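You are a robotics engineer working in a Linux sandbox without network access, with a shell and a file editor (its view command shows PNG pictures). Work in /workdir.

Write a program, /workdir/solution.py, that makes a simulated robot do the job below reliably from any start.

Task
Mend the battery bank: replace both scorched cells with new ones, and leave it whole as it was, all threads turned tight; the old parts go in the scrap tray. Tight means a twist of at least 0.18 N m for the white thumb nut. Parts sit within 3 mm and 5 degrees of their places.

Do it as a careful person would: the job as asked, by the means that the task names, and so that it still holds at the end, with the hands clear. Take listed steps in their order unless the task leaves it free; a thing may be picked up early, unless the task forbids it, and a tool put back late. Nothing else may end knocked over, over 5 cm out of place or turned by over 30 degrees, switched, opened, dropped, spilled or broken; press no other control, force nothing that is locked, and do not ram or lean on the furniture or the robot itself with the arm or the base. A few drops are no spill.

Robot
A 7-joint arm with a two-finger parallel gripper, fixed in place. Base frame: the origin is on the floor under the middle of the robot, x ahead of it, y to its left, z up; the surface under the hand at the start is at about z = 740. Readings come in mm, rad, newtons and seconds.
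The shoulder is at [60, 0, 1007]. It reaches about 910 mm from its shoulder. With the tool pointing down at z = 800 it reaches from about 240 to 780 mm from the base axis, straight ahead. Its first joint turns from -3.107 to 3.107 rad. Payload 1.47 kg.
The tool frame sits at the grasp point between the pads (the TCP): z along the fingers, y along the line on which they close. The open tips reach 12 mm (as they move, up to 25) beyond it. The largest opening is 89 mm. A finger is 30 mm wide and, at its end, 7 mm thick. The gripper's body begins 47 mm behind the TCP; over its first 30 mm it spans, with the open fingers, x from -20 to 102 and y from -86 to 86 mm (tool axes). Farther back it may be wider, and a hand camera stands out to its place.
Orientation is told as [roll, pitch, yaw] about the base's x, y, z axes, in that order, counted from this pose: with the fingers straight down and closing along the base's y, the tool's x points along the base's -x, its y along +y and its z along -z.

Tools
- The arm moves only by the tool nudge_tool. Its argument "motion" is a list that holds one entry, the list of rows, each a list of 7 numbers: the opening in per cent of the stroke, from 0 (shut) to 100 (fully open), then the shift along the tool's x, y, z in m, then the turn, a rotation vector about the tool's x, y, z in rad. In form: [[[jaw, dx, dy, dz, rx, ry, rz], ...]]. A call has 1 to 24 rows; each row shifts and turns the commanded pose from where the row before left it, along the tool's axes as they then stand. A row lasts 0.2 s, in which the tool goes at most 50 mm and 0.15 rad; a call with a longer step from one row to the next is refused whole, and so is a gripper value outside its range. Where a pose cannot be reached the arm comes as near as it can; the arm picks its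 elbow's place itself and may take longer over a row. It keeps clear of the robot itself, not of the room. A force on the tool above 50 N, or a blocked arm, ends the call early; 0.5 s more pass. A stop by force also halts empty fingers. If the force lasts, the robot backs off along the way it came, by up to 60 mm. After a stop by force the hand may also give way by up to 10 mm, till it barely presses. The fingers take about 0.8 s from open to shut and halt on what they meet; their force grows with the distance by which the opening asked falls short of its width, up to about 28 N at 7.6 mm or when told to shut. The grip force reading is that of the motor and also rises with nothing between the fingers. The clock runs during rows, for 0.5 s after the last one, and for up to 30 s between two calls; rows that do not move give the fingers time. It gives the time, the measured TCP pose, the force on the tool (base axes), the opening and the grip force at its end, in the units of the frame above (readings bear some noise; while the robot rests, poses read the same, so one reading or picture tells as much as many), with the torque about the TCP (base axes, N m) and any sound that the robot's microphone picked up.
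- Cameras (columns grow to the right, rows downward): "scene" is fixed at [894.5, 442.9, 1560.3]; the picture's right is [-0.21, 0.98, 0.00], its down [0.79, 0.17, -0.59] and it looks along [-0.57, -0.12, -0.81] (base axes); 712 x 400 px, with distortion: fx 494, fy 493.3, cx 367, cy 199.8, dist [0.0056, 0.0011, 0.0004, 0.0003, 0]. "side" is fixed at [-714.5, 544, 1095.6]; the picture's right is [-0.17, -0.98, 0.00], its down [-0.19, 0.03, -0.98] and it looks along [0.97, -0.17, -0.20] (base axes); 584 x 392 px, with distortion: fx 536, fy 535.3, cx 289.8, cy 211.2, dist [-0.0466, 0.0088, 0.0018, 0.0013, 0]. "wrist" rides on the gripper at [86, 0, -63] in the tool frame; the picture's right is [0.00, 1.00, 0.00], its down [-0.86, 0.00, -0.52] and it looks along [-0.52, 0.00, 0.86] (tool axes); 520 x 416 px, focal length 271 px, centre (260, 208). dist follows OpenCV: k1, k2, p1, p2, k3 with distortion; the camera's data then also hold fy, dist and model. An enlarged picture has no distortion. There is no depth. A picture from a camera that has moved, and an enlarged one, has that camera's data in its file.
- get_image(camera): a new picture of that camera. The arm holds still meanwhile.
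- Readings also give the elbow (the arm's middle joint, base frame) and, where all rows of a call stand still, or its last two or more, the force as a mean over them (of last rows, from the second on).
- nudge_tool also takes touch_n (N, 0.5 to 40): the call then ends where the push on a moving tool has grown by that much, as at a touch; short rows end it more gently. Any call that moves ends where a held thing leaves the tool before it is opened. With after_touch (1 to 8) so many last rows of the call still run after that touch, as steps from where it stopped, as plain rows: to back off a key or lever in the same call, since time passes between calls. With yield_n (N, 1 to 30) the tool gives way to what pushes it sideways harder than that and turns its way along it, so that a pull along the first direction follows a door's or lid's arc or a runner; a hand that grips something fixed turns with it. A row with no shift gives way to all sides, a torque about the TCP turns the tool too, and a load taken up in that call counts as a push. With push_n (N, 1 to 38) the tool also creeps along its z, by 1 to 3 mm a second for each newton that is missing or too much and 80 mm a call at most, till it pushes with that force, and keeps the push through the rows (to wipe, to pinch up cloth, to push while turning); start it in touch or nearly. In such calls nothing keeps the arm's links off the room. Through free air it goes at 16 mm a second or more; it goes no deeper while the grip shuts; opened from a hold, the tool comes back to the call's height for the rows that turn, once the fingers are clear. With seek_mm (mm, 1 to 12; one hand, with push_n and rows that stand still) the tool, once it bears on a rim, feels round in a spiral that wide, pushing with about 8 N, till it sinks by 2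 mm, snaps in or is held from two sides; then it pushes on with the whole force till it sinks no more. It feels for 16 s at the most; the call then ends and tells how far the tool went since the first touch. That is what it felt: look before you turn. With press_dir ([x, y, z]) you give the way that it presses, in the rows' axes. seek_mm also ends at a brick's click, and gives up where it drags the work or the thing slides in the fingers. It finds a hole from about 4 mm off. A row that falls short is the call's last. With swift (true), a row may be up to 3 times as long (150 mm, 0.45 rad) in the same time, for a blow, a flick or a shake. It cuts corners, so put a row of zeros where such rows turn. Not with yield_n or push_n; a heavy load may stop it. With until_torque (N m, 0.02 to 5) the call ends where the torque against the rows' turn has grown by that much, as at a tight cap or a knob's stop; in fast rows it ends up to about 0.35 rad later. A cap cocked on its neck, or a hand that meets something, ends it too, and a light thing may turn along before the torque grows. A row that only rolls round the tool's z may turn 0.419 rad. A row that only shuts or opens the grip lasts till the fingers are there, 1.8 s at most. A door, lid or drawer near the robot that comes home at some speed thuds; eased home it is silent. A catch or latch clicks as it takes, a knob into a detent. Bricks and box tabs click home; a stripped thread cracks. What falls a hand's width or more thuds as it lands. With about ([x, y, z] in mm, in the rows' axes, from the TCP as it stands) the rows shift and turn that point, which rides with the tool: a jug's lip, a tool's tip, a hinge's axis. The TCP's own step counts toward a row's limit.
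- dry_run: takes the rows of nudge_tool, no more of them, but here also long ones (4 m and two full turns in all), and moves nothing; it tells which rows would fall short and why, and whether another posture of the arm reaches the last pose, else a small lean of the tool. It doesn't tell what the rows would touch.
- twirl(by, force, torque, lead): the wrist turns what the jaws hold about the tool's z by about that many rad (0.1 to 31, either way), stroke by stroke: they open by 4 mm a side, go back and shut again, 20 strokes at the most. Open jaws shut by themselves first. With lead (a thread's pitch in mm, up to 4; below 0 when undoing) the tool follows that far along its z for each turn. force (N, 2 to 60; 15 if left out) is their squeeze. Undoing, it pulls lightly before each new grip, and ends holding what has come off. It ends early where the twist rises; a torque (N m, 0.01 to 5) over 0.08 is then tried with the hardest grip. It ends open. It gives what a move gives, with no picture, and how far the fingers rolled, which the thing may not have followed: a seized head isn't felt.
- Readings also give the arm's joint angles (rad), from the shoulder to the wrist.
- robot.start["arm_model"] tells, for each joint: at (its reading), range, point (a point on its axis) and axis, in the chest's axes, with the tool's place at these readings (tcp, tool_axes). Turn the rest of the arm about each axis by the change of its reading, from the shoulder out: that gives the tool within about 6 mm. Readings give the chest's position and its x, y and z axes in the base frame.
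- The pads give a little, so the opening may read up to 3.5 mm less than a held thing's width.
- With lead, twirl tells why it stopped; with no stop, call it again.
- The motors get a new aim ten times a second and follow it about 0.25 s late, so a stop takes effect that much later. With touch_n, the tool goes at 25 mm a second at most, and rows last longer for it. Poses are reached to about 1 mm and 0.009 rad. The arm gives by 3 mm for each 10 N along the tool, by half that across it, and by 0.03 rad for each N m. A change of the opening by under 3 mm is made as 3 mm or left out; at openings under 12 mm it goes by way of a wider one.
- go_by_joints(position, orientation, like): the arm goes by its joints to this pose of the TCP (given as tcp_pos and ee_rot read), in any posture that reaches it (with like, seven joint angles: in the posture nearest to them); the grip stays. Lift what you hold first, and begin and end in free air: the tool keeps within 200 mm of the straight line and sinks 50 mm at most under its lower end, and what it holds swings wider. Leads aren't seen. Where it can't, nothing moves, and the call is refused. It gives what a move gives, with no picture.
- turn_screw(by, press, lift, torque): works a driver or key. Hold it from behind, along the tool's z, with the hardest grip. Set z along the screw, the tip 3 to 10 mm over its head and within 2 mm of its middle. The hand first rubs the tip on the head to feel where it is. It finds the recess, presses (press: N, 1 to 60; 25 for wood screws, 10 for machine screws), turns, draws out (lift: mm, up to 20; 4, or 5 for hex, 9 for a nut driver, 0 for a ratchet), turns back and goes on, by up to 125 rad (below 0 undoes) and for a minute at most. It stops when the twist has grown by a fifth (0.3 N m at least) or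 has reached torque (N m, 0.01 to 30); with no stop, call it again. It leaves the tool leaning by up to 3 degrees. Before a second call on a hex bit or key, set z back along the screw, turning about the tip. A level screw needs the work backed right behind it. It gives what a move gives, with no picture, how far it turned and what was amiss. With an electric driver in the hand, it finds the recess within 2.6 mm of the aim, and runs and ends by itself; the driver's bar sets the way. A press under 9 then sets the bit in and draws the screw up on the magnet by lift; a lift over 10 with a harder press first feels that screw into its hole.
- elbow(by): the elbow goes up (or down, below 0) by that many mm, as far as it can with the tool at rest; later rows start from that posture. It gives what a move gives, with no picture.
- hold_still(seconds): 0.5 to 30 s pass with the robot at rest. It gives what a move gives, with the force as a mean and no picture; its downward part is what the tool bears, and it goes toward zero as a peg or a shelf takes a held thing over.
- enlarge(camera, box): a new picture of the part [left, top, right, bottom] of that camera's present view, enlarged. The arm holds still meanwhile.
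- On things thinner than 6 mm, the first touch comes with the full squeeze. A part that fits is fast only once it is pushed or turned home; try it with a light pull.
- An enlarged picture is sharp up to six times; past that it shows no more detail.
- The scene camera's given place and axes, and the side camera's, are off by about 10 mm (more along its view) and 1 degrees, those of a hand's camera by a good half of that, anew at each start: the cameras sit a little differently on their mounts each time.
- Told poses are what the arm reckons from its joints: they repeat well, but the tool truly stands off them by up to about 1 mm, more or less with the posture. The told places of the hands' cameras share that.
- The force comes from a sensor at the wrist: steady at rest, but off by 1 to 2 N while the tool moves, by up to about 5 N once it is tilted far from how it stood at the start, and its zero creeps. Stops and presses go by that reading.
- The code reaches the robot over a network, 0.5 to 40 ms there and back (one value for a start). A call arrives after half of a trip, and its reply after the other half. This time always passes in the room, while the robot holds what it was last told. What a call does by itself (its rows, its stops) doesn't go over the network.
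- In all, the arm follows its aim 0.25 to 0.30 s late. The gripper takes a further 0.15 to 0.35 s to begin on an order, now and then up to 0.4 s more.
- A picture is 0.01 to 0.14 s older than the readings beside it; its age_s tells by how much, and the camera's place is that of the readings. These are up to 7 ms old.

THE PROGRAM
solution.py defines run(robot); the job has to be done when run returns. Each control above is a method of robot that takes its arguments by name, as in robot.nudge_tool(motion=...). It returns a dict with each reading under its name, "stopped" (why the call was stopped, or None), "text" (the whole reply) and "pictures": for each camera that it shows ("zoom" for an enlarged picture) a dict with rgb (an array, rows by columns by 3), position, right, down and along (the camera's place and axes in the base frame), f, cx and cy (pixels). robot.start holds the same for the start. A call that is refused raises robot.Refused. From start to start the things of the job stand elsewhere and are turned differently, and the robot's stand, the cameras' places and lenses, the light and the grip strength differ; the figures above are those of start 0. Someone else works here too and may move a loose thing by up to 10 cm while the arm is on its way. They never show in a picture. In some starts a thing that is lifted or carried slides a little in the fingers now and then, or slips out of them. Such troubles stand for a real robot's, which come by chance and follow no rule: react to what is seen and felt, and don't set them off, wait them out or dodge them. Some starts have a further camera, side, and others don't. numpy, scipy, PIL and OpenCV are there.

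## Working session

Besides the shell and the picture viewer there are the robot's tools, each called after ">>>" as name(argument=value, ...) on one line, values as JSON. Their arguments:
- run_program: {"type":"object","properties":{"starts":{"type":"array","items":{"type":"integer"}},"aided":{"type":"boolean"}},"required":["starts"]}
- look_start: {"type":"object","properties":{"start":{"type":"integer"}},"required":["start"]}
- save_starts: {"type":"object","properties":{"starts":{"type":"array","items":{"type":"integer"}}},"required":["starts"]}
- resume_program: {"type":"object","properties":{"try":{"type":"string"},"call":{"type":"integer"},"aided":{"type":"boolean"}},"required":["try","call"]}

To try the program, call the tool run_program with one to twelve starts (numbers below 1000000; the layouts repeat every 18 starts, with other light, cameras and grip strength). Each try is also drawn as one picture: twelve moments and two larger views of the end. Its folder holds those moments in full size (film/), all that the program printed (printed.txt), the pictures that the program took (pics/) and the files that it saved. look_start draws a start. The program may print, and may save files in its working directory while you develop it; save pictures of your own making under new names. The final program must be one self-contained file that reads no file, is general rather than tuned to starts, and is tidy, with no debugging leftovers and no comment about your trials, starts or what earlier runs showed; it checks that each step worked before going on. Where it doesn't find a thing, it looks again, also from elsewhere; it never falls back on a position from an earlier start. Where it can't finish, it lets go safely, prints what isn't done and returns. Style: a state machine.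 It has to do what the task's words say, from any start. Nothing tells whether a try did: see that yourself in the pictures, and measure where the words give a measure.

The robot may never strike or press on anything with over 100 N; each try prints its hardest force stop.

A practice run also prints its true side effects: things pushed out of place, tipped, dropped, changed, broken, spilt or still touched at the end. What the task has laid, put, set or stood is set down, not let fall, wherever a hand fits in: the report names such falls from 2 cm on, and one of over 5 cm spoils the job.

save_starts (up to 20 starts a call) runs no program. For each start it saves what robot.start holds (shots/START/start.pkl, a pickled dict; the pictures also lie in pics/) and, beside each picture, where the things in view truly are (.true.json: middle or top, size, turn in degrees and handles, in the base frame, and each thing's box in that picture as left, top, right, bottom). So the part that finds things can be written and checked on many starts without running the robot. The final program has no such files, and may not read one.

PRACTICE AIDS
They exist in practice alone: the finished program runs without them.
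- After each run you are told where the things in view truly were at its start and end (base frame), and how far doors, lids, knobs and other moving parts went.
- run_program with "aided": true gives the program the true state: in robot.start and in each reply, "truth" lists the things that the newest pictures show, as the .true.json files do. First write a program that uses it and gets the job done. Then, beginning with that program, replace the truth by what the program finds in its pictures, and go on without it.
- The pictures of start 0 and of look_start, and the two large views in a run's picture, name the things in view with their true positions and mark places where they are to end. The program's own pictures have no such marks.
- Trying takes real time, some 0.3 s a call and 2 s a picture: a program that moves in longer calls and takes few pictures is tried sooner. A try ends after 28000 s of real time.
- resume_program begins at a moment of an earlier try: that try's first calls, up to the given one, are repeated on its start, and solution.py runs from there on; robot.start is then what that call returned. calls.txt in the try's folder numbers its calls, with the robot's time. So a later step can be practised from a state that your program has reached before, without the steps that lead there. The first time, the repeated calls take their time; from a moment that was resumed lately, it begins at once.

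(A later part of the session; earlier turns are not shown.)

```bash
cd /workdir/dev; sed -n 1,440p p3_job.py
```

```text
# ------------------------------------------------------------------------------------- bench

TABLE_GUESS = 740.0
GOOD_FIT, SURE_FIT = 0.45, 0.55
SLIDE_ROOM = 20.0
FINGER_ROOM = 14.0
TIP_CLEARANCE, GRIP_DEPTH = 2.5, 40.0
HALF_LEAN = np.pi / 4
WRIST_HOUSING = [Part(84, 47, -290, -182, x=38)]


class Thing:
    """A thing of the job. Its pose is kept relative to what carries it; None means unknown."""

    def __init__(self, name, shape, width=0.0):
        self.name, self.shape, self.width = name, shape, width
        self.carrier = self.local = self.last_pose = None
        self.hull = np.vstack([part.corners for part in shape])
        self.is_big = shape[0].half.max() > 50
        self.tight = False

    @property
    def pose(self):
        return self.local if self.carrier is None else self.carrier.pose @ self.local

    @property
    def corners(self):
        return place(self.pose, self.hull)

    def put(self, pose, carrier=None):
        self.carrier, self.last_pose = carrier, pose
        self.local = pose if carrier is None else inverse(carrier.pose) @ pose

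    def lose(self):
        if self.local is not None:
            self.last_pose = self.pose
        self.carrier = self.local = None


class Bench:
    """What is known of the things on the bench, and the looking that keeps it up to date."""

    def __init__(self, robot):
        self.robot, self.arm, self.camera = robot, Arm(robot), Camera()
        self.first_view = View(robot.start['pictures']['wrist'], self.camera,
                               [(finger_shape(self.arm.gap), self.arm.pose)])
        self.first_pose = self.arm.pose
        self.table = TABLE_GUESS
        self.bank, self.tray = Thing('battery bank', BANK), Thing('scrap tray', TRAY)
        self.lid = Thing('lid', LID, 14)
        self.nuts = [Thing('thumb nut', NUT, 25.5) for _ in STUDS]
        self.spares = [Thing('new cell', NEW_CELL, 18) for _ in range(2)]
        self.scorched = [Thing('scorched cell', OLD_CELL, 18) for _ in range(2)]
        self.sound = [Thing('sound cell', NEW_CELL, 18) for _ in SLOTS[2:]]
        self.parts = [self.lid, *self.nuts, *self.spares, *self.scorched, *self.sound]
        self.overviews = []

    @property
    def held(self):
        return next((thing for thing in self.parts if thing.carrier is self.arm), None)

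    @property
    def yaw(self):
        return heading(self.bank.pose[:3, 0])

    def at(self, x, y, z):
        """A point given in the bank's frame."""
        return place(self.bank.pose, [x, y, z])

    def in_bank_frame(self, pose):
        return (inverse(self.bank.pose) @ pose)[:3, 3]

    def placed(self, *left_out):
        return [(thing.shape, thing.pose) for thing in (self.bank, self.tray, *self.parts)
                if thing.local is not None and thing not in left_out]

    def seats(self, thing):
        """The poses that this kind of part can have in the bank."""
        if thing is self.lid:
            spots = [(0, LID_SEAT)]
        elif thing in self.nuts:
            spots = [(x, NUT_SEAT) for x in STUDS]
        else:
            spots = [(x, SOCKET_FLOOR) for x in SLOTS]
        return [self.bank.pose @ frame((x, 0, z)) for x, z in spots]

    def free_seats(self, thing):
        kin = [other for other in self.parts if other is not thing and other.carrier is self.bank
               and other.width == thing.width]
        return [seat for seat in self.seats(thing) if all(apart(seat, o.pose) > 8 for o in kin)]

    def settle(self, thing, pose):
        """Note where a part lies, and whether that is in the bank, in the tray or loose."""
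        if any(apart(seat, pose) < 3 and -3 < pose[2, 3] - seat[2, 3] < (8 if thing in self.nuts else 3)
               for seat in self.free_seats(thing)) and tilt(pose) < 0.12:
            return thing.put(pose, self.bank)
        if self.tray.local is not None:
            middle = place(inverse(self.tray.pose) @ pose, thing.shape[0].middle)
            if (np.abs(middle - TRAY[0].middle) < TRAY[0].half + (-6, -6, 12)).all():
                return thing.put(pose, self.tray)
        return thing.put(pose)

    # Room to move

    def surroundings(self, *poses):
        """The table, the leaflet leaning behind the bank and the wall at the bench's end.

        Leaflet and wall are taken to begin just beyond the farthest thing or given pose.
        """
        spots = np.array([self.in_bank_frame(pose) for pose in
                          (*poses, *(t.pose for t in self.parts if t.carrier is None and t.local is not None))]
                         + [[330, 85, 0]])
        right, back = spots[:, 0].max() + 64, spots[:, 1].max() + 28
        return [([Part(2000, 2000, -50, 0)], self.bank.pose),
                ([Part(900, 50, 0, 310, y=50)], self.bank.pose @ frame((0, back, 0), turn([-0.44, 0, 0]))),
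                ([Part(50, 900, 0, 900, x=right + 50)], self.bank.pose)]

    def obstacles(self, *left_out, near=()):
        return Boxes(self.placed(self.held, *left_out) + self.surroundings(*near))

    def room(self, poses, obstacles, gap=None, load=()):
        """The least clearance of the hand, and of a load given in its frame, over these poses."""
        hand = Boxes([(hand_shape(self.arm.gap if gap is None else gap), np.eye(4)), *load])
        housing = Boxes([(WRIST_HOUSING, np.eye(4))])
        return min(hand.distance(obstacles, poses),
                   housing.distance(obstacles, [self.arm.wrist_frame(pose) for pose in poses]))

    def leg(self, start, end, obstacles, floor):
        """Waypoints from one pose to another: up, over as low as the room allows, and down."""
        held = self.held
        for height in np.arange(max(min(start[2, 3], end[2, 3]), floor), self.table + 400, 6.0):
            a, b = (shifted(pose, UP * max(height - pose[2, 3], 0)) for pose in (start, end))
            poses = [a, *self.arm.line(a, b, 12.0)]
            if not (self.arm.reaches(b) or b[2, 3] == end[2, 3]):
                return None
            if held is None:
                clear = self.room(poses, obstacles) > 10
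            else:
                lowered = [shifted(pose, -UP * SLIDE_ROOM) @ held.local for pose in poses]
                clear = (self.room(poses, obstacles, load=[(held.shape, held.local)]) > 6
                         and Boxes([(held.shape, np.eye(4))]).distance(obstacles, lowered) > 4)
            if clear:
                return [a, b, end]
        return None

    def route(self, goal):
        """Waypoints to the goal. A load goes round the bank's front if that keeps it lower."""
        start, obstacles = self.arm.aim, self.obstacles(near=[goal])
        ways = [[start, goal]]
        if self.held is None:
            floor = self.table + 110
        else:
            floor = self.table + 50 + start[2, 3] - self.held.corners[:, 2].min()
            fronts = [frame(self.at(self.in_bank_frame(pose)[0], -72, floor - self.table), pose[:3, :3])
                      for pose in (start, goal)]
            ways += [[start, *vias, goal] for vias in (fronts[:1], fronts[1:], fronts)]
        best, least = None, np.inf
        for way in ways:
            legs = [self.leg(a, b, obstacles, floor) for a, b in zip(way, way[1:])]
            if all(legs):
                cost = sum(apart(a, b) * (a[2, 3] + b[2, 3] - 2 * floor + 40) + 1500 for a, b, _ in legs)
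                if cost < least:
                    best, least = [pose for a, b, _ in legs for pose in (a, b)] + [goal], cost
        if best is None:
            raise Trouble('there is no free way for the hand')
        return best

    def travel(self, goal, within=2.0):
        """Take the hand to the goal, clear of everything, and see that its load stays in it."""
        waypoints = self.route(goal)
        for pose in waypoints:
            if self.arm.miss(pose) > 2 or pose is waypoints[-1]:
                self.arm.move(pose, 35.0 if self.held is None else 22.0, within if pose is goal else 3.0)
                self.check_grip()

    def check_grip(self):
        if self.held is not None and self.arm.gap < self.held.width - 5:
            raise Trouble(f'the {self.held.name} slipped out of the fingers')

    def drawn_in(self, pose):
        """The pose, brought as far toward the robot as the arm needs to reach it."""
        inward = unit((self.arm.shoulder - pose[:3, 3]) * (1, 1, 0))
        return next((p for p in (shifted(pose, inward * d) for d in range(0, 250, 10))
                     if self.arm.reaches(p)), pose)

    # Looking

    def look(self, points=None):
        """A picture from the wrist, enlarged round the points if any are given."""
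        fingers = [(finger_shape(self.arm.gap), self.arm.pose)]
        if points is not None:
            size = self.first_view.size
            pixels = self.first_view.pixels(place(self.first_pose @ inverse(self.arm.pose), points))
            low, high = np.clip(pixels.min(0), 0, size), np.clip(pixels.max(0), 0, size)
            half = size / 2 * np.clip(((high - low) / size).max(), 0.17, 1)
            middle = np.clip((low + high) / 2, half, size - half)
            if half[0] < 0.45 * size[0]:
                box = [int(round(edge)) for edge in (*(middle - half), *(middle + half))]
                reply = self.robot.enlarge(camera='wrist', box=box)
                return View(reply['pictures']['zoom'], self.camera, fingers)
        return View(self.robot.get_image(camera='wrist')['pictures']['wrist'], self.camera, fingers)

    def look_at(self, thing, margin, pose=None):
        corners = place(thing.pose if pose is None else pose, thing.hull)
        return self.look((corners[:, None] + margin * np.vstack([np.eye(3), -np.eye(3)])).reshape(-1, 3))

    def overhead(self, point, yaw):
        """The tool pose at which the wrist camera looks straight down on a point from high up."""
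        axes = tool_pose((0, 0, 0), yaw - np.pi / 2, 0.54)
        eye = (axes @ inverse(self.first_pose) @ self.first_view.told)[:3, 3]
        return self.drawn_in(shifted(axes, np.array([*point[:2], self.table + 410]) - eye))

    def bank_shape(self):
        """The bank with the marks of what is mounted on it."""
        if self.lid.carrier is self.bank:
            return [*BANK, Part(111, 18, LID_SEAT, NUT_SEAT, ORANGE, corner=6, solid=False)]
        cells = [t for t in self.parts if t.carrier is self.bank and t not in self.nuts]
        top = SOCKET_FLOOR + CELL_CAP
        return [*BANK, *(rod(8.1, top, top, WHITE, x=min(SLOTS, key=lambda x: abs(x - cell.local[0, 3])))
                         for cell in cells)]

    def fit(self, thing, view, guess, spread, **options):
        """Match a thing to a picture, with all else that is known as possibly hiding it."""
        shape = self.bank_shape() if thing is self.bank else thing.shape
        riders = [part for part in self.parts if part.carrier is thing]
        others = self.placed(thing, *riders) + [(part.shape, guess @ part.local) for part in riders]
        return match(view, shape, guess, spread, others, **options)

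    def refine(self, thing, leeway=4.0):
        """Look closely at a thing that lies at rest, and put its noted place right."""
        known = thing.pose
        yaw_leeway = leeway / 150 if thing.is_big else 0.15 * (tilt(known) > 0.3)
        pose, quality = self.fit(thing, self.look_at(thing, 2.5 * leeway), known,
                                 [leeway, leeway, 0.3, 0, 0, yaw_leeway])
        if quality < GOOD_FIT:
            raise Trouble(f'the {thing.name} is not where it was')
        thing.put(shifted(pose, UP * (known[2, 3] - pose[2, 3]) * (thing is self.bank)), thing.carrier)

    def refine_held(self):
        """See how the load sits in the fingers; it may have slid down or tipped between them."""
        thing, tool = self.held, self.arm.pose
        view = self.look_at(thing, 18)
        pivot = level(place(tool, [0, 0, 15]), heading(tool[:3, 1]) - np.pi / 2)
        best, least = thing.pose, 0.3
        for spread in ([0.7, 0.2, 0.3, 0.003, 0.008, 0.003], [0.5, 0.2, 9, 0.003, 0.02, 0.003],
                       [4, 0.2, 14, 0.003, 0.3, 0.003]):
            pose, quality = self.fit(thing, view, thing.pose, spread, pivot=pivot)
            if quality > least:
                best, least = pose, quality + 0.1
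        thing.put(best, self.arm)

    def is_bare(self, points):
        """Whether the overviews show bare table at all of these points."""
        bare = np.zeros(len(points), bool)
        for view in self.overviews:
            pixels = view.pixels(points)
            wood = (view.sample(GREY, pixels) < 0.5) & (view.sample(DARK, pixels) < 1.5)
            wood &= view.sample(RED, pixels) + view.sample(ORANGE, pixels) < 0.5
            bare |= wood & view.shows(pixels)
        return bare.all()

    def guesses(self, thing, view):
        """Poses at which a patch of the picture might be the thing."""
        maps, table = view.maps, self.table
        if thing is self.bank:
            mask = cv2.morphologyEx((np.maximum(maps[GREY], maps[ORANGE]) > 0.5).astype(np.uint8),
                                    cv2.MORPH_OPEN, np.ones((15, 15)))
            return [self.facing_robot(shifted(blob, -UP * 35)) for blob in view.blobs(mask, table + 35, 12e3, 45e3)]
        if thing is self.tray:
            return [shifted(blob, -UP * 20) @ level((0, 0, 0), yaw)
                    for blob in view.blobs(maps[RED] > 0.5, table + 20, 7e3, 35e3) for yaw in (0, np.pi / 2)]
        if thing is self.lid:
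            return [shifted(blob, -UP * 8) for height in (0, LID_SEAT, STUD_TIP)
                    for blob in view.blobs(maps[ORANGE] > 0.5, table + height + 8, 4e3, 16e3)]
        if thing in self.nuts:
            mask, areas = (maps[PALE] > 1.0) & (maps[GREY] > 0.5), (200, 1300)
            postures = [(0, 0, 9.5), (np.pi, 0, 5.5), *((np.pi / 2, a, 12.7) for a in np.arange(8) * np.pi / 4)]
        else:
            mask = maps[BLUE] > 0.5 if thing.shape is NEW_CELL else maps[DARK] > 1.5
            areas, postures = (150, 3500), [(0, 0, 32.5), (np.pi / 2, 0, 9), (np.pi / 2, np.pi, 9)]
        return [blob @ frame(axes=turn(UP * yaw) @ turn([0, tip, 0])) @ frame(-thing.shape[0].middle)
                for tip, yaw, height in postures for blob in view.blobs(mask, table + height, *areas)]

    def facing_robot(self, pose):
        """A level pose, turned round if need be so that its y points away from the robot."""
        away = pose[:3, 1] @ (pose[:3, 3] - self.arm.shoulder) > 0
        return pose if away else pose @ level((0, 0, 0), np.pi)

    def find(self, thing, overview):
        """Look for a thing in an overview, first where it was last. Returns whether it is found.

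        Whatever looks a little like it is enlarged and judged in that picture.
        """
        def fits(view, guesses, leeway):
            for guess in guesses:
                if not self.is_taken(thing, guess):
                    turning = 0.008 * leeway if thing.is_big else 0.025 * leeway * (tilt(guess) > 0.3)
                    yield self.fit(thing, view, guess, [leeway, leeway, 0, 0, 0, turning], least_seen=0.65)

        for guesses in ([] if thing.last_pose is None else [thing.last_pose], self.guesses(thing, overview)):
            likely = sorted((fit for fit in fits(overview, guesses, 8) if fit[1] > 0.22), key=lambda fit: -fit[1])
            likely = [pose for pose, _ in likely]
            for _ in range(4):
                if not likely:
                    break
                middles = np.array([place(pose, thing.shape[0].middle) for pose in likely])
                near = np.linalg.norm(overview.pixels(middles) - overview.pixels(middles[0]), axis=1) < 15
                view = self.look_at(thing, 25, likely[0])
                pose, quality = max(fits(view, [pose for pose, yes in zip(likely, near) if yes], 3),
                                    key=lambda fit: fit[1], default=(None, 0))
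                if quality > SURE_FIT:
                    self.settle(thing, pose) if thing in self.parts else thing.put(pose)
                    return True
                likely = [pose for pose, yes in zip(likely, near) if not yes]
        return False

    def is_taken(self, thing, pose):
        """Whether a part, at this pose, would be inside another thing or off the bench."""
        x, y, _ = self.in_bank_frame(pose)
        body = Boxes([(thing.shape[:1], pose)])
        return thing in self.parts and (abs(x) > 450 or abs(y) > 300
                                        or body.distance(Boxes(self.placed(thing))) < -7)

    def survey(self):
        """Look over the bench until the bank, the tray and every loose part are found."""
        loose = [thing for thing in self.parts if thing.carrier is not self.bank
                 and (thing.last_pose is not None or thing in self.spares)]
        missing, self.overviews = [self.bank, self.tray, *loose], []
        for thing in loose:
            thing.lose()
        for x, y in ((-110, 10), (170, 10), (30, 120), (30, -90), (-280, -40), (300, 120), (300, -90)):
            self.travel(self.overhead(self.at(x, y, 0), self.yaw))
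            self.overviews.append(self.look())
            missing = [thing for thing in missing if not self.find(thing, self.overviews[-1])]
            if not missing and len(self.overviews) > 1:
                return
        raise Trouble('not found: ' + ', '.join(thing.name for thing in missing))


class Handling(Bench):
    """Picking things up and setting them down."""

    def grip_pose(self, thing, yaw, lean):
        """The tool pose that takes a round part across its width, as deep as it allows."""
        heights, middle = thing.corners[:, 2], place(thing.pose, thing.shape[0].middle)
        tips = max(heights.max() - GRIP_DEPTH, heights.min() + TIP_CLEARANCE)
        rise, sine = (heights.max() - tips) / 2, abs(np.sin(lean))
        aside = (15 - rise * sine) * abs(lean) / HALF_LEAN * 0.7
        contact = [-np.sign(lean) * aside, 0, fingertip(thing.width) - (rise - sine * (15 - aside)) / np.cos(lean)]
        return tool_pose([*middle[:2], tips + rise], yaw, lean) @ frame(-np.array(contact))

    def grip_poses(self, thing, leans):
        """The tool poses that can take the thing, the handiest first."""
        pose = thing.pose
        if thing is self.lid:
            on_handle = frame((0, 0, 8 + TIP_CLEARANCE + fingertip(thing.width)), FINGERS_DOWN)
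            return sorted((pose @ level((0, 0, 0), yaw) @ on_handle for yaw in (0, np.pi)),
                          key=lambda grip: -grip[:3, 1] @ self.bank.pose[:3, 1])
        if abs(pose[2, 2]) > 0.96:
            yaws = self.yaw - np.radians([0, 15, -15, 30, -30, *range(45, 226, 15)])
            return [self.grip_pose(thing, yaw, lean) for lean in leans for yaw in yaws]
        yaw = heading(pose[:3, 2])
        return [self.grip_pose(thing, yaw + flip, lean * side)
                for lean in leans for flip, side in ((0, 1), (np.pi, -1))]

    def hover_pose(self, thing, grip):
        """The grip pose drawn back until the fingertips are well above the thing."""
        back = (thing.corners[:, 2].max() + 56 - grip[2, 3]) / -grip[2, 2]
        return grip @ frame(-UP * max(back, 45))

    def choose_grip(self, thing, leans):
        """The first grip with room to spare, else the roomiest that fits at all, else None."""
        obstacles, best, most = self.obstacles(thing), None, 0.8
        for grip in self.grip_poses(thing, leans):
            hover = self.hover_pose(thing, grip)
            if self.arm.reaches(grip) and self.arm.reaches(hover):
                room = self.room(self.arm.line(hover, grip, 15.0), obstacles, thing.width + FINGER_ROOM)
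                if room > most + 0.5:
                    best, most = grip, room
                if most > 2:
                    break
        return best

    def approach(self, thing, leans=(0,)):
        """Hover over the thing with open fingers and look at it. Returns the grip pose."""
        self.arm.open(thing.width + FINGER_ROOM)
        for _ in range(3):
            grip = self.choose_grip(thing, leans)
            if grip is None:
                raise Trouble(f'the hand cannot get at the {thing.name}')
            self.travel(self.hover_pose(thing, grip))
            known = thing.pose
            if thing.carrier is self.bank:
                self.refine(self.bank)
            else:
                self.refine(thing)
            if apart(known, thing.pose) < 5:
                return thing.pose @ inverse(known) @ grip
        raise Trouble(f'the {thing.name} does not keep its place')

    def lower_onto(self, thing, grip):
        self.arm.move(shifted(grip, grip[:3, 2] * ((self.arm.aim[:3, 3] - grip[:3, 3]) @ grip[:3, 2])), within=0.9)
        if self.arm.feel(grip[:3, 3] - self.arm.aim[:3, 3], 4.0) and self.arm.miss(grip) > 3:
            raise Trouble(f'the fingers met something on the way to the {thing.name}')

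    def close_on(self, thing):
        self.arm.close()
        if abs(self.arm.gap - thing.width) > 3.5:
            raise Trouble(f'the fingers missed the {thing.name}')

    def take_up(self, thing):
        """Note that the thing rides in the fingers now, which have centred it."""
        thing.put(thing.pose, self.arm)
        thing.local[1, 3] -= place(thing.local, thing.shape[0].middle)[1]

    def pick(self, thing, leans=(0,), lift=25.0):
        self.lower_onto(thing, self.approach(thing, leans))
        self.close_on(thing)
        self.take_up(thing)
        if self.arm.feel(UP * lift, 6.0):
            self.check_grip()
            raise Trouble(f'the {thing.name} sticks')
        self.check_grip()

    def let_go(self):
        """Open the fingers and draw them back over the thing that they held."""
        thing, grip = self.held, self.arm.aim
        self.settle(thing, thing.pose)
        self.arm.open(thing.width + FINGER_ROOM)
        self.arm.move(self.hover_pose(thing, grip), 15.0)

    def carry_pose(self, middle, tipped, yaw):
        """The tool pose that holds the load's middle at a point, with its axis tipped so far."""
        thing = self.held
        axis = thing.local[:3, 2]
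        leans = [wrap(np.arctan2(axis[0], -axis[2]) + side * tipped) for side in (1, -1)]
        pose = tool_pose(middle, yaw, min(leans, key=abs))
        return pose @ frame(-place(thing.local, thing.shape[0].middle))
```

```bash
cd /workdir/dev; sed -n 441,870p p3_job.py
```

```text
    def resting_pose(self, spot, tipped, yaw):
        """The tool pose at which the load, tipped so far, just rests on a level spot."""
        thing, pose = self.held, self.carry_pose(spot, tipped, yaw)
        corners = place(pose @ thing.local, thing.hull)
        tips = place(pose, np.vstack([part.corners for part in finger_shape(thing.width)]))
        return shifted(pose, UP * (spot[2] - min(corners[:, 2].min(), tips[:, 2].min() - 1.5)))

    def choose_spot(self, spots, tipped, yaws, room, on_table):
        """The first spot and yaw at which the load can be set down, as a tool pose."""
        thing, obstacles = self.held, Boxes(self.placed(self.held))
        walls = Boxes(self.surroundings()[1:])
        for spot in spots:
            for yaw in yaws:
                pose = self.resting_pose(spot, tipped, yaw)
                raised = shifted(pose, UP * 8)
                poses = [raised, shifted(pose, UP * 50), pose @ frame(-UP * 70)]
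                if not all(self.arm.reaches(p) for p in poses):
                    continue
                gap, load = thing.width + FINGER_ROOM, [(thing.shape, thing.local)]
                if min(self.room(poses, obstacles, gap, load) - room, self.room(poses, walls, gap) - 5) < 0:
                    continue
                footprint = place(pose @ thing.local, thing.shape[0].corners) * (1, 1, 0) + UP * spot[2]
                ring = spot + (footprint - spot) + 22 * np.array([unit(p - spot) for p in footprint])
                between = np.linspace(spot, ring, 8).reshape(-1, 3)
                if not on_table or self.is_bare(between):
                    return pose
        raise Trouble(f'there is no room to set the {thing.name} down')

    def set_down(self, pose):
        """Lower the load until it touches, at about this tool pose, and let go."""
        thing = self.held
        self.travel(shifted(pose, UP * (SLIDE_ROOM + 8)))
        touched = self.arm.feel(-UP * (SLIDE_ROOM + 14))
        self.check_grip()
        if not touched:
            raise Trouble(f'nothing bears the {thing.name} where it was to be set down')
        thing.put(shifted(thing.pose, UP * (pose[2, 3] - self.arm.pose[2, 3])), self.arm)
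        self.let_go()

    def park(self, near, tipped=0.0, yaws=(0,)):
        """Set the load down on bare table before the bank, near a point of the bank's frame."""
        spots = sorted(((x, y) for x in range(-300, 301, 15) for y in range(-135, -64, 10)),
                       key=lambda spot: np.hypot(spot[0] - near[0], 2 * (spot[1] - near[1])))
        self.set_down(self.choose_spot((self.at(x, y, 0) for x, y in spots), tipped,
                                       [self.yaw + yaw for yaw in yaws], 14, on_table=True))

    def make_handy(self, thing):
        """Shift or stand up a round part until it is upright where the hand can take it from above."""
        for _ in range(6):
            tipped = np.pi / 2 * round(tilt(thing.pose) / (np.pi / 2))
            if tipped == 0 and self.choose_grip(thing, (0,)) is not None:
                return
            every_yaw = -np.radians([90, 60, 120, 30, 150, 0, 180])
            if tipped and self.choose_grip(thing, (HALF_LEAN,)) is not None:
                self.pick(thing, (HALF_LEAN,))
                tipped -= np.pi / 2
            else:
                self.pick(thing, (0, 0.3, 0.55, HALF_LEAN))
                every_yaw = (0, -np.pi) if tipped else every_yaw
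            self.refine_held()
            self.park((self.in_bank_frame(thing.pose)[0], -105), tipped, every_yaw)
        raise Trouble(f'the {thing.name} could not be stood up')

    def insert(self, seat_index, entry, depth):
        """Bring the load over its seat in the bank and lower it in.

        `entry` is how far above its seat it begins to mate, `depth` how much of that it must sink.
        """
        thing = self.held
        for attempt in range(4):
            above = entry + SLIDE_ROOM + 10
            self.travel(shifted(self.seated_pose(seat_index), UP * above))
            self.refine(self.bank)
            self.refine_held()
            goal = self.seated_pose(seat_index)
            if tilt(goal @ frame(axes=FINGERS_DOWN)) > 0.12:
                return False
            self.arm.move(shifted(goal, UP * (entry + 12)), 10.0, within=0.6)
            self.arm.feel(-UP * (entry + 15))
            if self.height_over(seat_index) > entry - depth:
                self.arm.seek(3 + attempt)
                if self.height_over(seat_index) > entry - depth:
                    self.arm.feel(UP * (entry + 8), 8.0)
                    continue
            return True
        raise Trouble(f'the {thing.name} does not go into its place')

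    def seated_pose(self, seat_index):
        thing = self.held
        return self.carry_pose(place(self.seats(thing)[seat_index], thing.shape[0].middle), 0.0, self.yaw)

    def height_over(self, seat_index):
        self.check_grip()
        self.refine_held()
        return self.held.pose[2, 3] - self.seats(self.held)[seat_index][2, 3]


# --------------------------------------------------------------------------------------- job

PITCH, THREAD_TURNS = 1.0, 6.0
STROKE = 3.8
LEAST_TWIST, FULL_TWIST = 0.22, 0.3
MOST_TROUBLES = 12


class Job(Handling):
    """The state machine. Each state does one step and returns the state that comes next."""

    def run(self):
        state, troubles = self.locate, 0
        while state is not None:
            try:
                state = state()
            except (Trouble, self.robot.Refused) as trouble:
                troubles += 1
                print(f'{state.__name__}: {trouble}')
                if troubles > MOST_TROUBLES:
                    return self.give_up()
                if state != self.recover:
                    self.interrupted = state
                state = self.recover
        print('The battery bank is mended.')

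    # Getting to know the bench

    def lid_in(self, view):
        """The pose and fit quality of the closed bank, as told by its lid in one picture."""
        fits = [match(view, LID, shifted(blob, -UP * 8), [12, 12, 10, 0, 0, 0.05])
                for blob in view.blobs(view.maps[ORANGE] > 0.5, self.table + NUT_SEAT, 3e3, 30e3)]
        pose, quality = max(fits, key=lambda fit: fit[1], default=(np.eye(4), 0.0))
        return self.facing_robot(shifted(pose, UP * (self.table - pose[2, 3]))), quality

    def locate(self):
        arm = self.arm
        hints = [self.lid_in(View(self.robot.start['pictures']['scene'], Camera())), self.lid_in(self.first_view)]
        stations = [pose for pose, quality in sorted(hints, key=lambda hint: -hint[1]) if quality > 0.3]
        stations += [level(arm.shoulder, arm.bearing(self.first_pose) + side - np.pi / 2) @ frame((0, 560, 0))
                     for side in (0, -0.5, 0.5, -1, 1)]
        for station in stations:
            arm.move(self.overhead(station[:3, 3], heading(station[:3, 0])))
            view = self.look()
            pose, quality = self.lid_in(view)
            if quality > GOOD_FIT:
                self.bank.put(pose)
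                for thing, seat in zip((self.lid, *self.nuts), self.seats(self.lid) + self.seats(self.nuts[0])):
                    thing.put(seat, self.bank)
                self.learn_colours(view)
                return self.calibrate
        raise Trouble('the battery bank was not found')

    def learn_colours(self, view):
        """Take the camera's colour cast and the light from the wood round the bank."""
        pixels = view.pixels(np.array([self.at(x, y, 0) for x in range(-200, 201, 8)
                                       for y in (*range(-150, -69, 8), 70, 78, 86)]))
        columns, rows = pixels[view.shows(pixels)].round().astype(int).T
        red, green, blue = view.logs[rows, columns].T
        lit = green > np.percentile(green, 75) - 0.7
        self.camera.cast = np.median([(red - green)[lit], (green - blue)[lit]], axis=1) - WOOD_HUE
        self.camera.wood_light = np.median(green[lit])

    def calibrate(self):
        """Work out how the wrist camera sits on the hand from several views of the two nuts."""
        sightings = []
        for x, y, z, yaw in ((0, -30, 225, -90), (40, -35, 240, -180), (98, 0, 170, -180), (98, 0, 170, -90),
                             (-98, 0, 170, -90), (-40, -35, 240, 0), (-98, 0, 170, 0)):
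            self.travel(self.drawn_in(tool_pose(self.at(x, y, z), self.yaw + np.radians(yaw))))
            leeway = 10.0 if len(sightings) < 4 else 4.0
            for index, nut in enumerate(self.nuts):
                if apart(nut.pose, self.arm.pose) < 160:
                    view = self.look_at(nut, 2.5 * leeway)
                    pose, quality = self.fit(nut, view, nut.pose, [leeway] * 3 + [0, 0, 0])
                    if quality > GOOD_FIT:
                        sightings.append((view, index, view.pixels(place(pose, UP * NUT_HEIGHT))))
            self.solve_mount(sightings, 10.0)
        self.arm.close()
        handle = NUT_SEAT - 8 + LID_HEIGHT + fingertip(0)
        self.travel(tool_pose(self.at(0, 0, handle + 14), self.yaw))
        if not self.arm.feel(-UP * 28, 2.5):
            raise Trouble('the lid was not felt where it was seen')
        self.table = self.arm.pose[2, 3] - handle
        self.arm.move(shifted(self.arm.aim, UP * 25))
        if len(sightings) < 6 or self.solve_mount(sightings, 0.05) > 0.8:
            raise Trouble('the views of the nuts do not agree')
        return self.look_round

    def solve_mount(self, sightings, height_doubt):
        """Fit the camera's mount and the bank's pose to the sightings. Returns the usual error."""
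        def errors(values):
            self.camera.mount = values[:6]
            bank = level(values[6:9], values[9])
            tops = place(bank, [(x, 0, NUT_SEAT + NUT_HEIGHT) for x in STUDS])
            seen = [(view.points(pixel, tops[index, 2]) - tops[index])[:2] for view, index, pixel in sightings]
            return np.concatenate([*seen, values[:3] / 25, values[3:6] / 0.04, (values[6:] - known) / doubt])

        known = np.array([*self.bank.pose[:2, 3], self.table, self.yaw])
        doubt = np.array([200, 200, 4 * height_doubt, 2])
        values = least_squares(errors, [*self.camera.mount, *known], loss='soft_l1', f_scale=0.5,
                               x_scale=[1, 1, 1, 0.01, 0.01, 0.01, 1, 1, 1, 0.01]).x
        self.bank.put(level(values[6:9], values[9]))
        self.table = values[8]
        return np.median(np.abs(errors(values)[:2 * len(sightings)])) if sightings else np.inf

    def look_round(self):
        self.arm.open(STROKE_WIDTH)
        self.survey()
        return self.undo_nut

    # Taking the bank apart

    def undo_nut(self):
        arm = self.arm
        nut = next((nut for nut in self.nuts if nut.carrier is self.bank), None)
        if nut is None:
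            return self.lift_lid
        self.reach_for_nut(nut, STROKE / 2)
        height, unloaded = arm.aim[2, 3], arm.force[2]
        for stroke in range(1, 26):
            self.close_on(nut)
            if arm.roll(-STROKE):
                raise Trouble('the hand was stopped while undoing a nut')
            if stroke * STROKE > 2 * np.pi * THREAD_TURNS - 2:
                if not arm.feel(UP * 7, 3.5) and abs(arm.force[2] - unloaded) < 2.5:
                    break
                arm.move(shifted(arm.aim, UP * (height - arm.aim[2, 3])), 4.0, within=4)
            arm.open(nut.width + FINGER_ROOM)
            arm.roll(STROKE)
        else:
            raise Trouble('a nut does not come off')
        nut.put(shifted(nut.pose, UP * (PITCH * THREAD_TURNS + 7)), self.bank)
        self.take_up(nut)
        arm.feel(UP * 10, 6.0)
        self.check_grip()
        self.refine_held()
        self.park((1.5 * self.in_bank_frame(nut.pose)[0], -85))
        return self.undo_nut

    def reach_for_nut(self, nut, roll):
        """Bring the open fingers round a nut that is on its stud."""
        self.approach(nut)
        self.refine(nut, 1.5)
        self.lower_onto(nut, self.nut_grip(nut, roll))

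    def nut_grip(self, nut, roll):
        """The tool pose that holds a nut on its stud with the fingertips just clear of the lid."""
        height = self.table + NUT_SEAT + TIP_CLEARANCE + fingertip(nut.width)
        return tool_pose([*nut.pose[:2, 3], height], self.arm.bearing(nut.pose) - np.pi - roll)

    def lift_lid(self):
        if self.lid.carrier is self.bank:
            self.pick(self.lid, lift=STUD_TIP - LID_SEAT + 8)
            self.park((0, -125))
        return self.read_cells

    def read_cells(self):
        """Tell the scorched cells from the sound ones by how blue their sides are."""
        for y, yaw in ((30, -90), (-60, -45), (10, -135)):
            self.travel(self.drawn_in(tool_pose(self.at(0, y, 175), self.yaw + np.radians(yaw))))
            view = self.look(np.array([self.at(x, 0, z) for x in (-95, 95) for z in (30, 105)]))
            blueness = []
            for seat in self.seats(self.spares[0]):
                toward = heading(view.pose[:3, 3] - seat[:3, 3])
                side = seat[:3, 3] + np.array([(9 * np.cos(a), 9 * np.sin(a), z) for z in range(26, 52, 2)
                                               for a in toward + np.linspace(-0.7, 0.7, 7)])
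                blueness.append(view.sample(BLUE, view.pixels(side)).mean())
            order = np.argsort(blueness)
            if blueness[order[2]] - blueness[order[1]] > 0.3:
                for cell, slot in zip(self.scorched + self.sound, order):
                    cell.put(self.seats(cell)[slot], self.bank)
                return self.scrap_cell
        raise Trouble('the two scorched cells cannot be told from the rest')

    def scrap_cell(self):
        cell = next((cell for cell in self.scorched if cell.carrier is not self.tray), None)
        if cell is None:
            return self.fit_cell
        self.pick(cell, (0,) if cell.carrier is self.bank else (0, 0.3, 0.55), lift=SOCKET_RIM - SOCKET_FLOOR + 6)
        tipped = np.pi / 2 * round(tilt(cell.pose) / (np.pi / 2))
        self.travel(shifted(self.tray_spot(tipped), UP * 50))
        self.refine(self.tray, 6.0)
        self.refine_held()
        self.set_down(self.tray_spot(tipped))
        return self.scrap_cell

    def tray_spot(self, tipped):
        spots = [place(self.tray.pose, [x, y, TRAY_FLOOR]) for x in (-24, 24, -12, 12, 0) for y in (0, -12, 12, -22, 22)]
        return self.choose_spot(spots, tipped, self.yaw - np.radians([0, 90, 45]), 5, on_table=False)

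    # Putting it together again

    def fit_cell(self):
        loose = [cell for cell in self.spares if cell.carrier is not self.bank]
        if not loose:
            return self.close_lid
        cell = min(loose, key=lambda cell: apart(cell.pose, frame(self.arm.shoulder)))
        self.make_handy(cell)
        self.pick(cell)
        if self.mount(SOCKET_RIM - SOCKET_FLOOR, 17):
            self.let_go()
            self.confirm(cell)
        return self.fit_cell

    def mount(self, entry, depth):
        """Put the load into the nearest free seat; if it hangs askew, set it aside instead."""
        thing = self.held
        seat = min(self.free_seats(thing), key=lambda seat: apart(seat, thing.pose))
        index = int(np.argmin([apart(seat, other) for other in self.seats(thing)]))
        if self.insert(index, entry, depth):
            return True
        self.park((self.in_bank_frame(thing.pose)[0], -105))
        return False

    def confirm(self, thing):
        """Look whether a part sits in its place in the bank."""
        seat = min(self.seats(thing), key=lambda seat: apart(seat, thing.pose))
        view = self.look_at(thing, 12)
        pose, quality = self.fit(thing, view, seat, [0.7, 0.7, 5, 0.01, 0.01, 0.005])
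        if quality < GOOD_FIT or np.linalg.norm(pose[:3, 3] - seat[:3, 3]) > 2.5:
            thing.lose()
            raise Trouble(f'the {thing.name} does not sit in its place')
        thing.put(seat, self.bank)

    def close_lid(self):
        if self.lid.carrier is not self.bank:
            self.pick(self.lid)
            if self.mount(STUD_TIP - LID_SEAT, 16):
                self.let_go()
                self.confirm(self.lid)
            return self.close_lid
        return self.fit_nut

    def fit_nut(self):
        arm = self.arm
        nut = next((nut for nut in self.nuts if not nut.tight), None)
        if nut is None:
            return self.finish
        if nut.carrier is self.bank:
            self.reach_for_nut(nut, -STROKE / 2)
            self.close_on(nut)
        else:
            self.make_handy(nut)
            self.pick(nut)
            if not self.mount(STUD_TIP - NUT_SEAT, 3):
                return self.fit_nut
            nut.put(frame([*arm.aim[:2, 3], nut.pose[2, 3]]), self.bank)
            arm.roll_to(-STROKE / 2)
        self.run_down(nut)
        self.tighten(nut)
        arm.open(nut.width + FINGER_ROOM)
        arm.move(self.hover_pose(nut, arm.aim), 15.0)
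        self.confirm(nut)
        nut.tight = True
        return self.fit_nut

    def regrip(self, nut, roll):
        arm = self.arm
        arm.open(nut.width + FINGER_ROOM)
        arm.roll_to(roll)
        grip = self.nut_grip(nut, roll)
        if arm.miss(grip) > 1.2:
            arm.move(grip, 4.0, within=1.2)
        self.close_on(nut)

    def run_down(self, nut):
        """Turn a nut down its stud until it bears on the lid."""
        for stroke in range(1, 26):
            nearly_home = stroke * STROKE > 2 * np.pi * (THREAD_TURNS - 0.5)
            if self.arm.roll(STROKE, PITCH * STROKE / (2 * np.pi), 0.17 if nearly_home else ROW_ROLL, until_torque=0.12):
                return
            self.regrip(nut, -STROKE / 2)
        raise Trouble('a nut does not take to its thread')

    def tighten(self, nut):
        """Twist a nut home from a fresh, relaxed grip, and then a little more for good measure."""
        self.regrip(nut, -1.2)
        if not self.arm.roll(1.4, step=0.06, until_torque=LEAST_TWIST):
            raise Trouble('a nut does not get tight')
        self.regrip(nut, -0.6)
        self.arm.roll(0.6, step=0.04, until_torque=FULL_TWIST)

    def finish(self):
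        """Look over the bench once more and leave the hand high above it."""
        self.arm.open(STROKE_WIDTH)
        self.survey()
        if any(cell.carrier is not self.tray for cell in self.scorched):
            return self.scrap_cell
        return None

    # When something goes wrong

    def free_hand(self):
        """Get the hand empty and out from among the things."""
        arm, thing = self.arm, self.held
        if thing is not None and arm.gap < thing.width - 5:
            thing.lose()
        elif thing is not None:
            arm.feel(UP * 25, 8.0)
            try:
                self.park((self.in_bank_frame(thing.pose)[0], -105), tilt(thing.pose), (0, -np.pi / 2, -np.pi))
            except Trouble:
                arm.feel(-UP * (arm.pose[2, 3] - self.table))
                thing.lose()
        if arm.jaw == 0:
            arm.open(arm.gap + FINGER_ROOM)
        if arm.pose[2, 3] < self.table + 165:
            arm.feel(-arm.aim[:3, 2] * 45, 8.0)

    def recover(self):
        self.free_hand()
        if self.interrupted not in (self.locate, self.calibrate):
            self.survey()
            return self.interrupted
        self.arm.move(shifted(self.arm.aim, UP * max(self.table + 200 - self.arm.aim[2, 3], 0)))
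        return self.locate

    def give_up(self):
        try:
            self.free_hand()
        except (Trouble, self.robot.Refused) as trouble:
            print(f'give_up: {trouble}')
        undone = [f'{text} ({count})' for text, count in (
            ('scorched cells not in the tray', sum(cell.carrier is not self.tray for cell in self.scorched)),
            ('new cells not in the bank', sum(cell.carrier is not self.bank for cell in self.spares)),
            ('lid not on', int(self.lid.carrier is not self.bank)),
            ('nuts not tightened', sum(not nut.tight for nut in self.nuts))) if count]
        print('The job is not finished: ' + (', '.join(undone) or 'the last check failed') + '.')


def run(robot):
    Job(robot).run()
```

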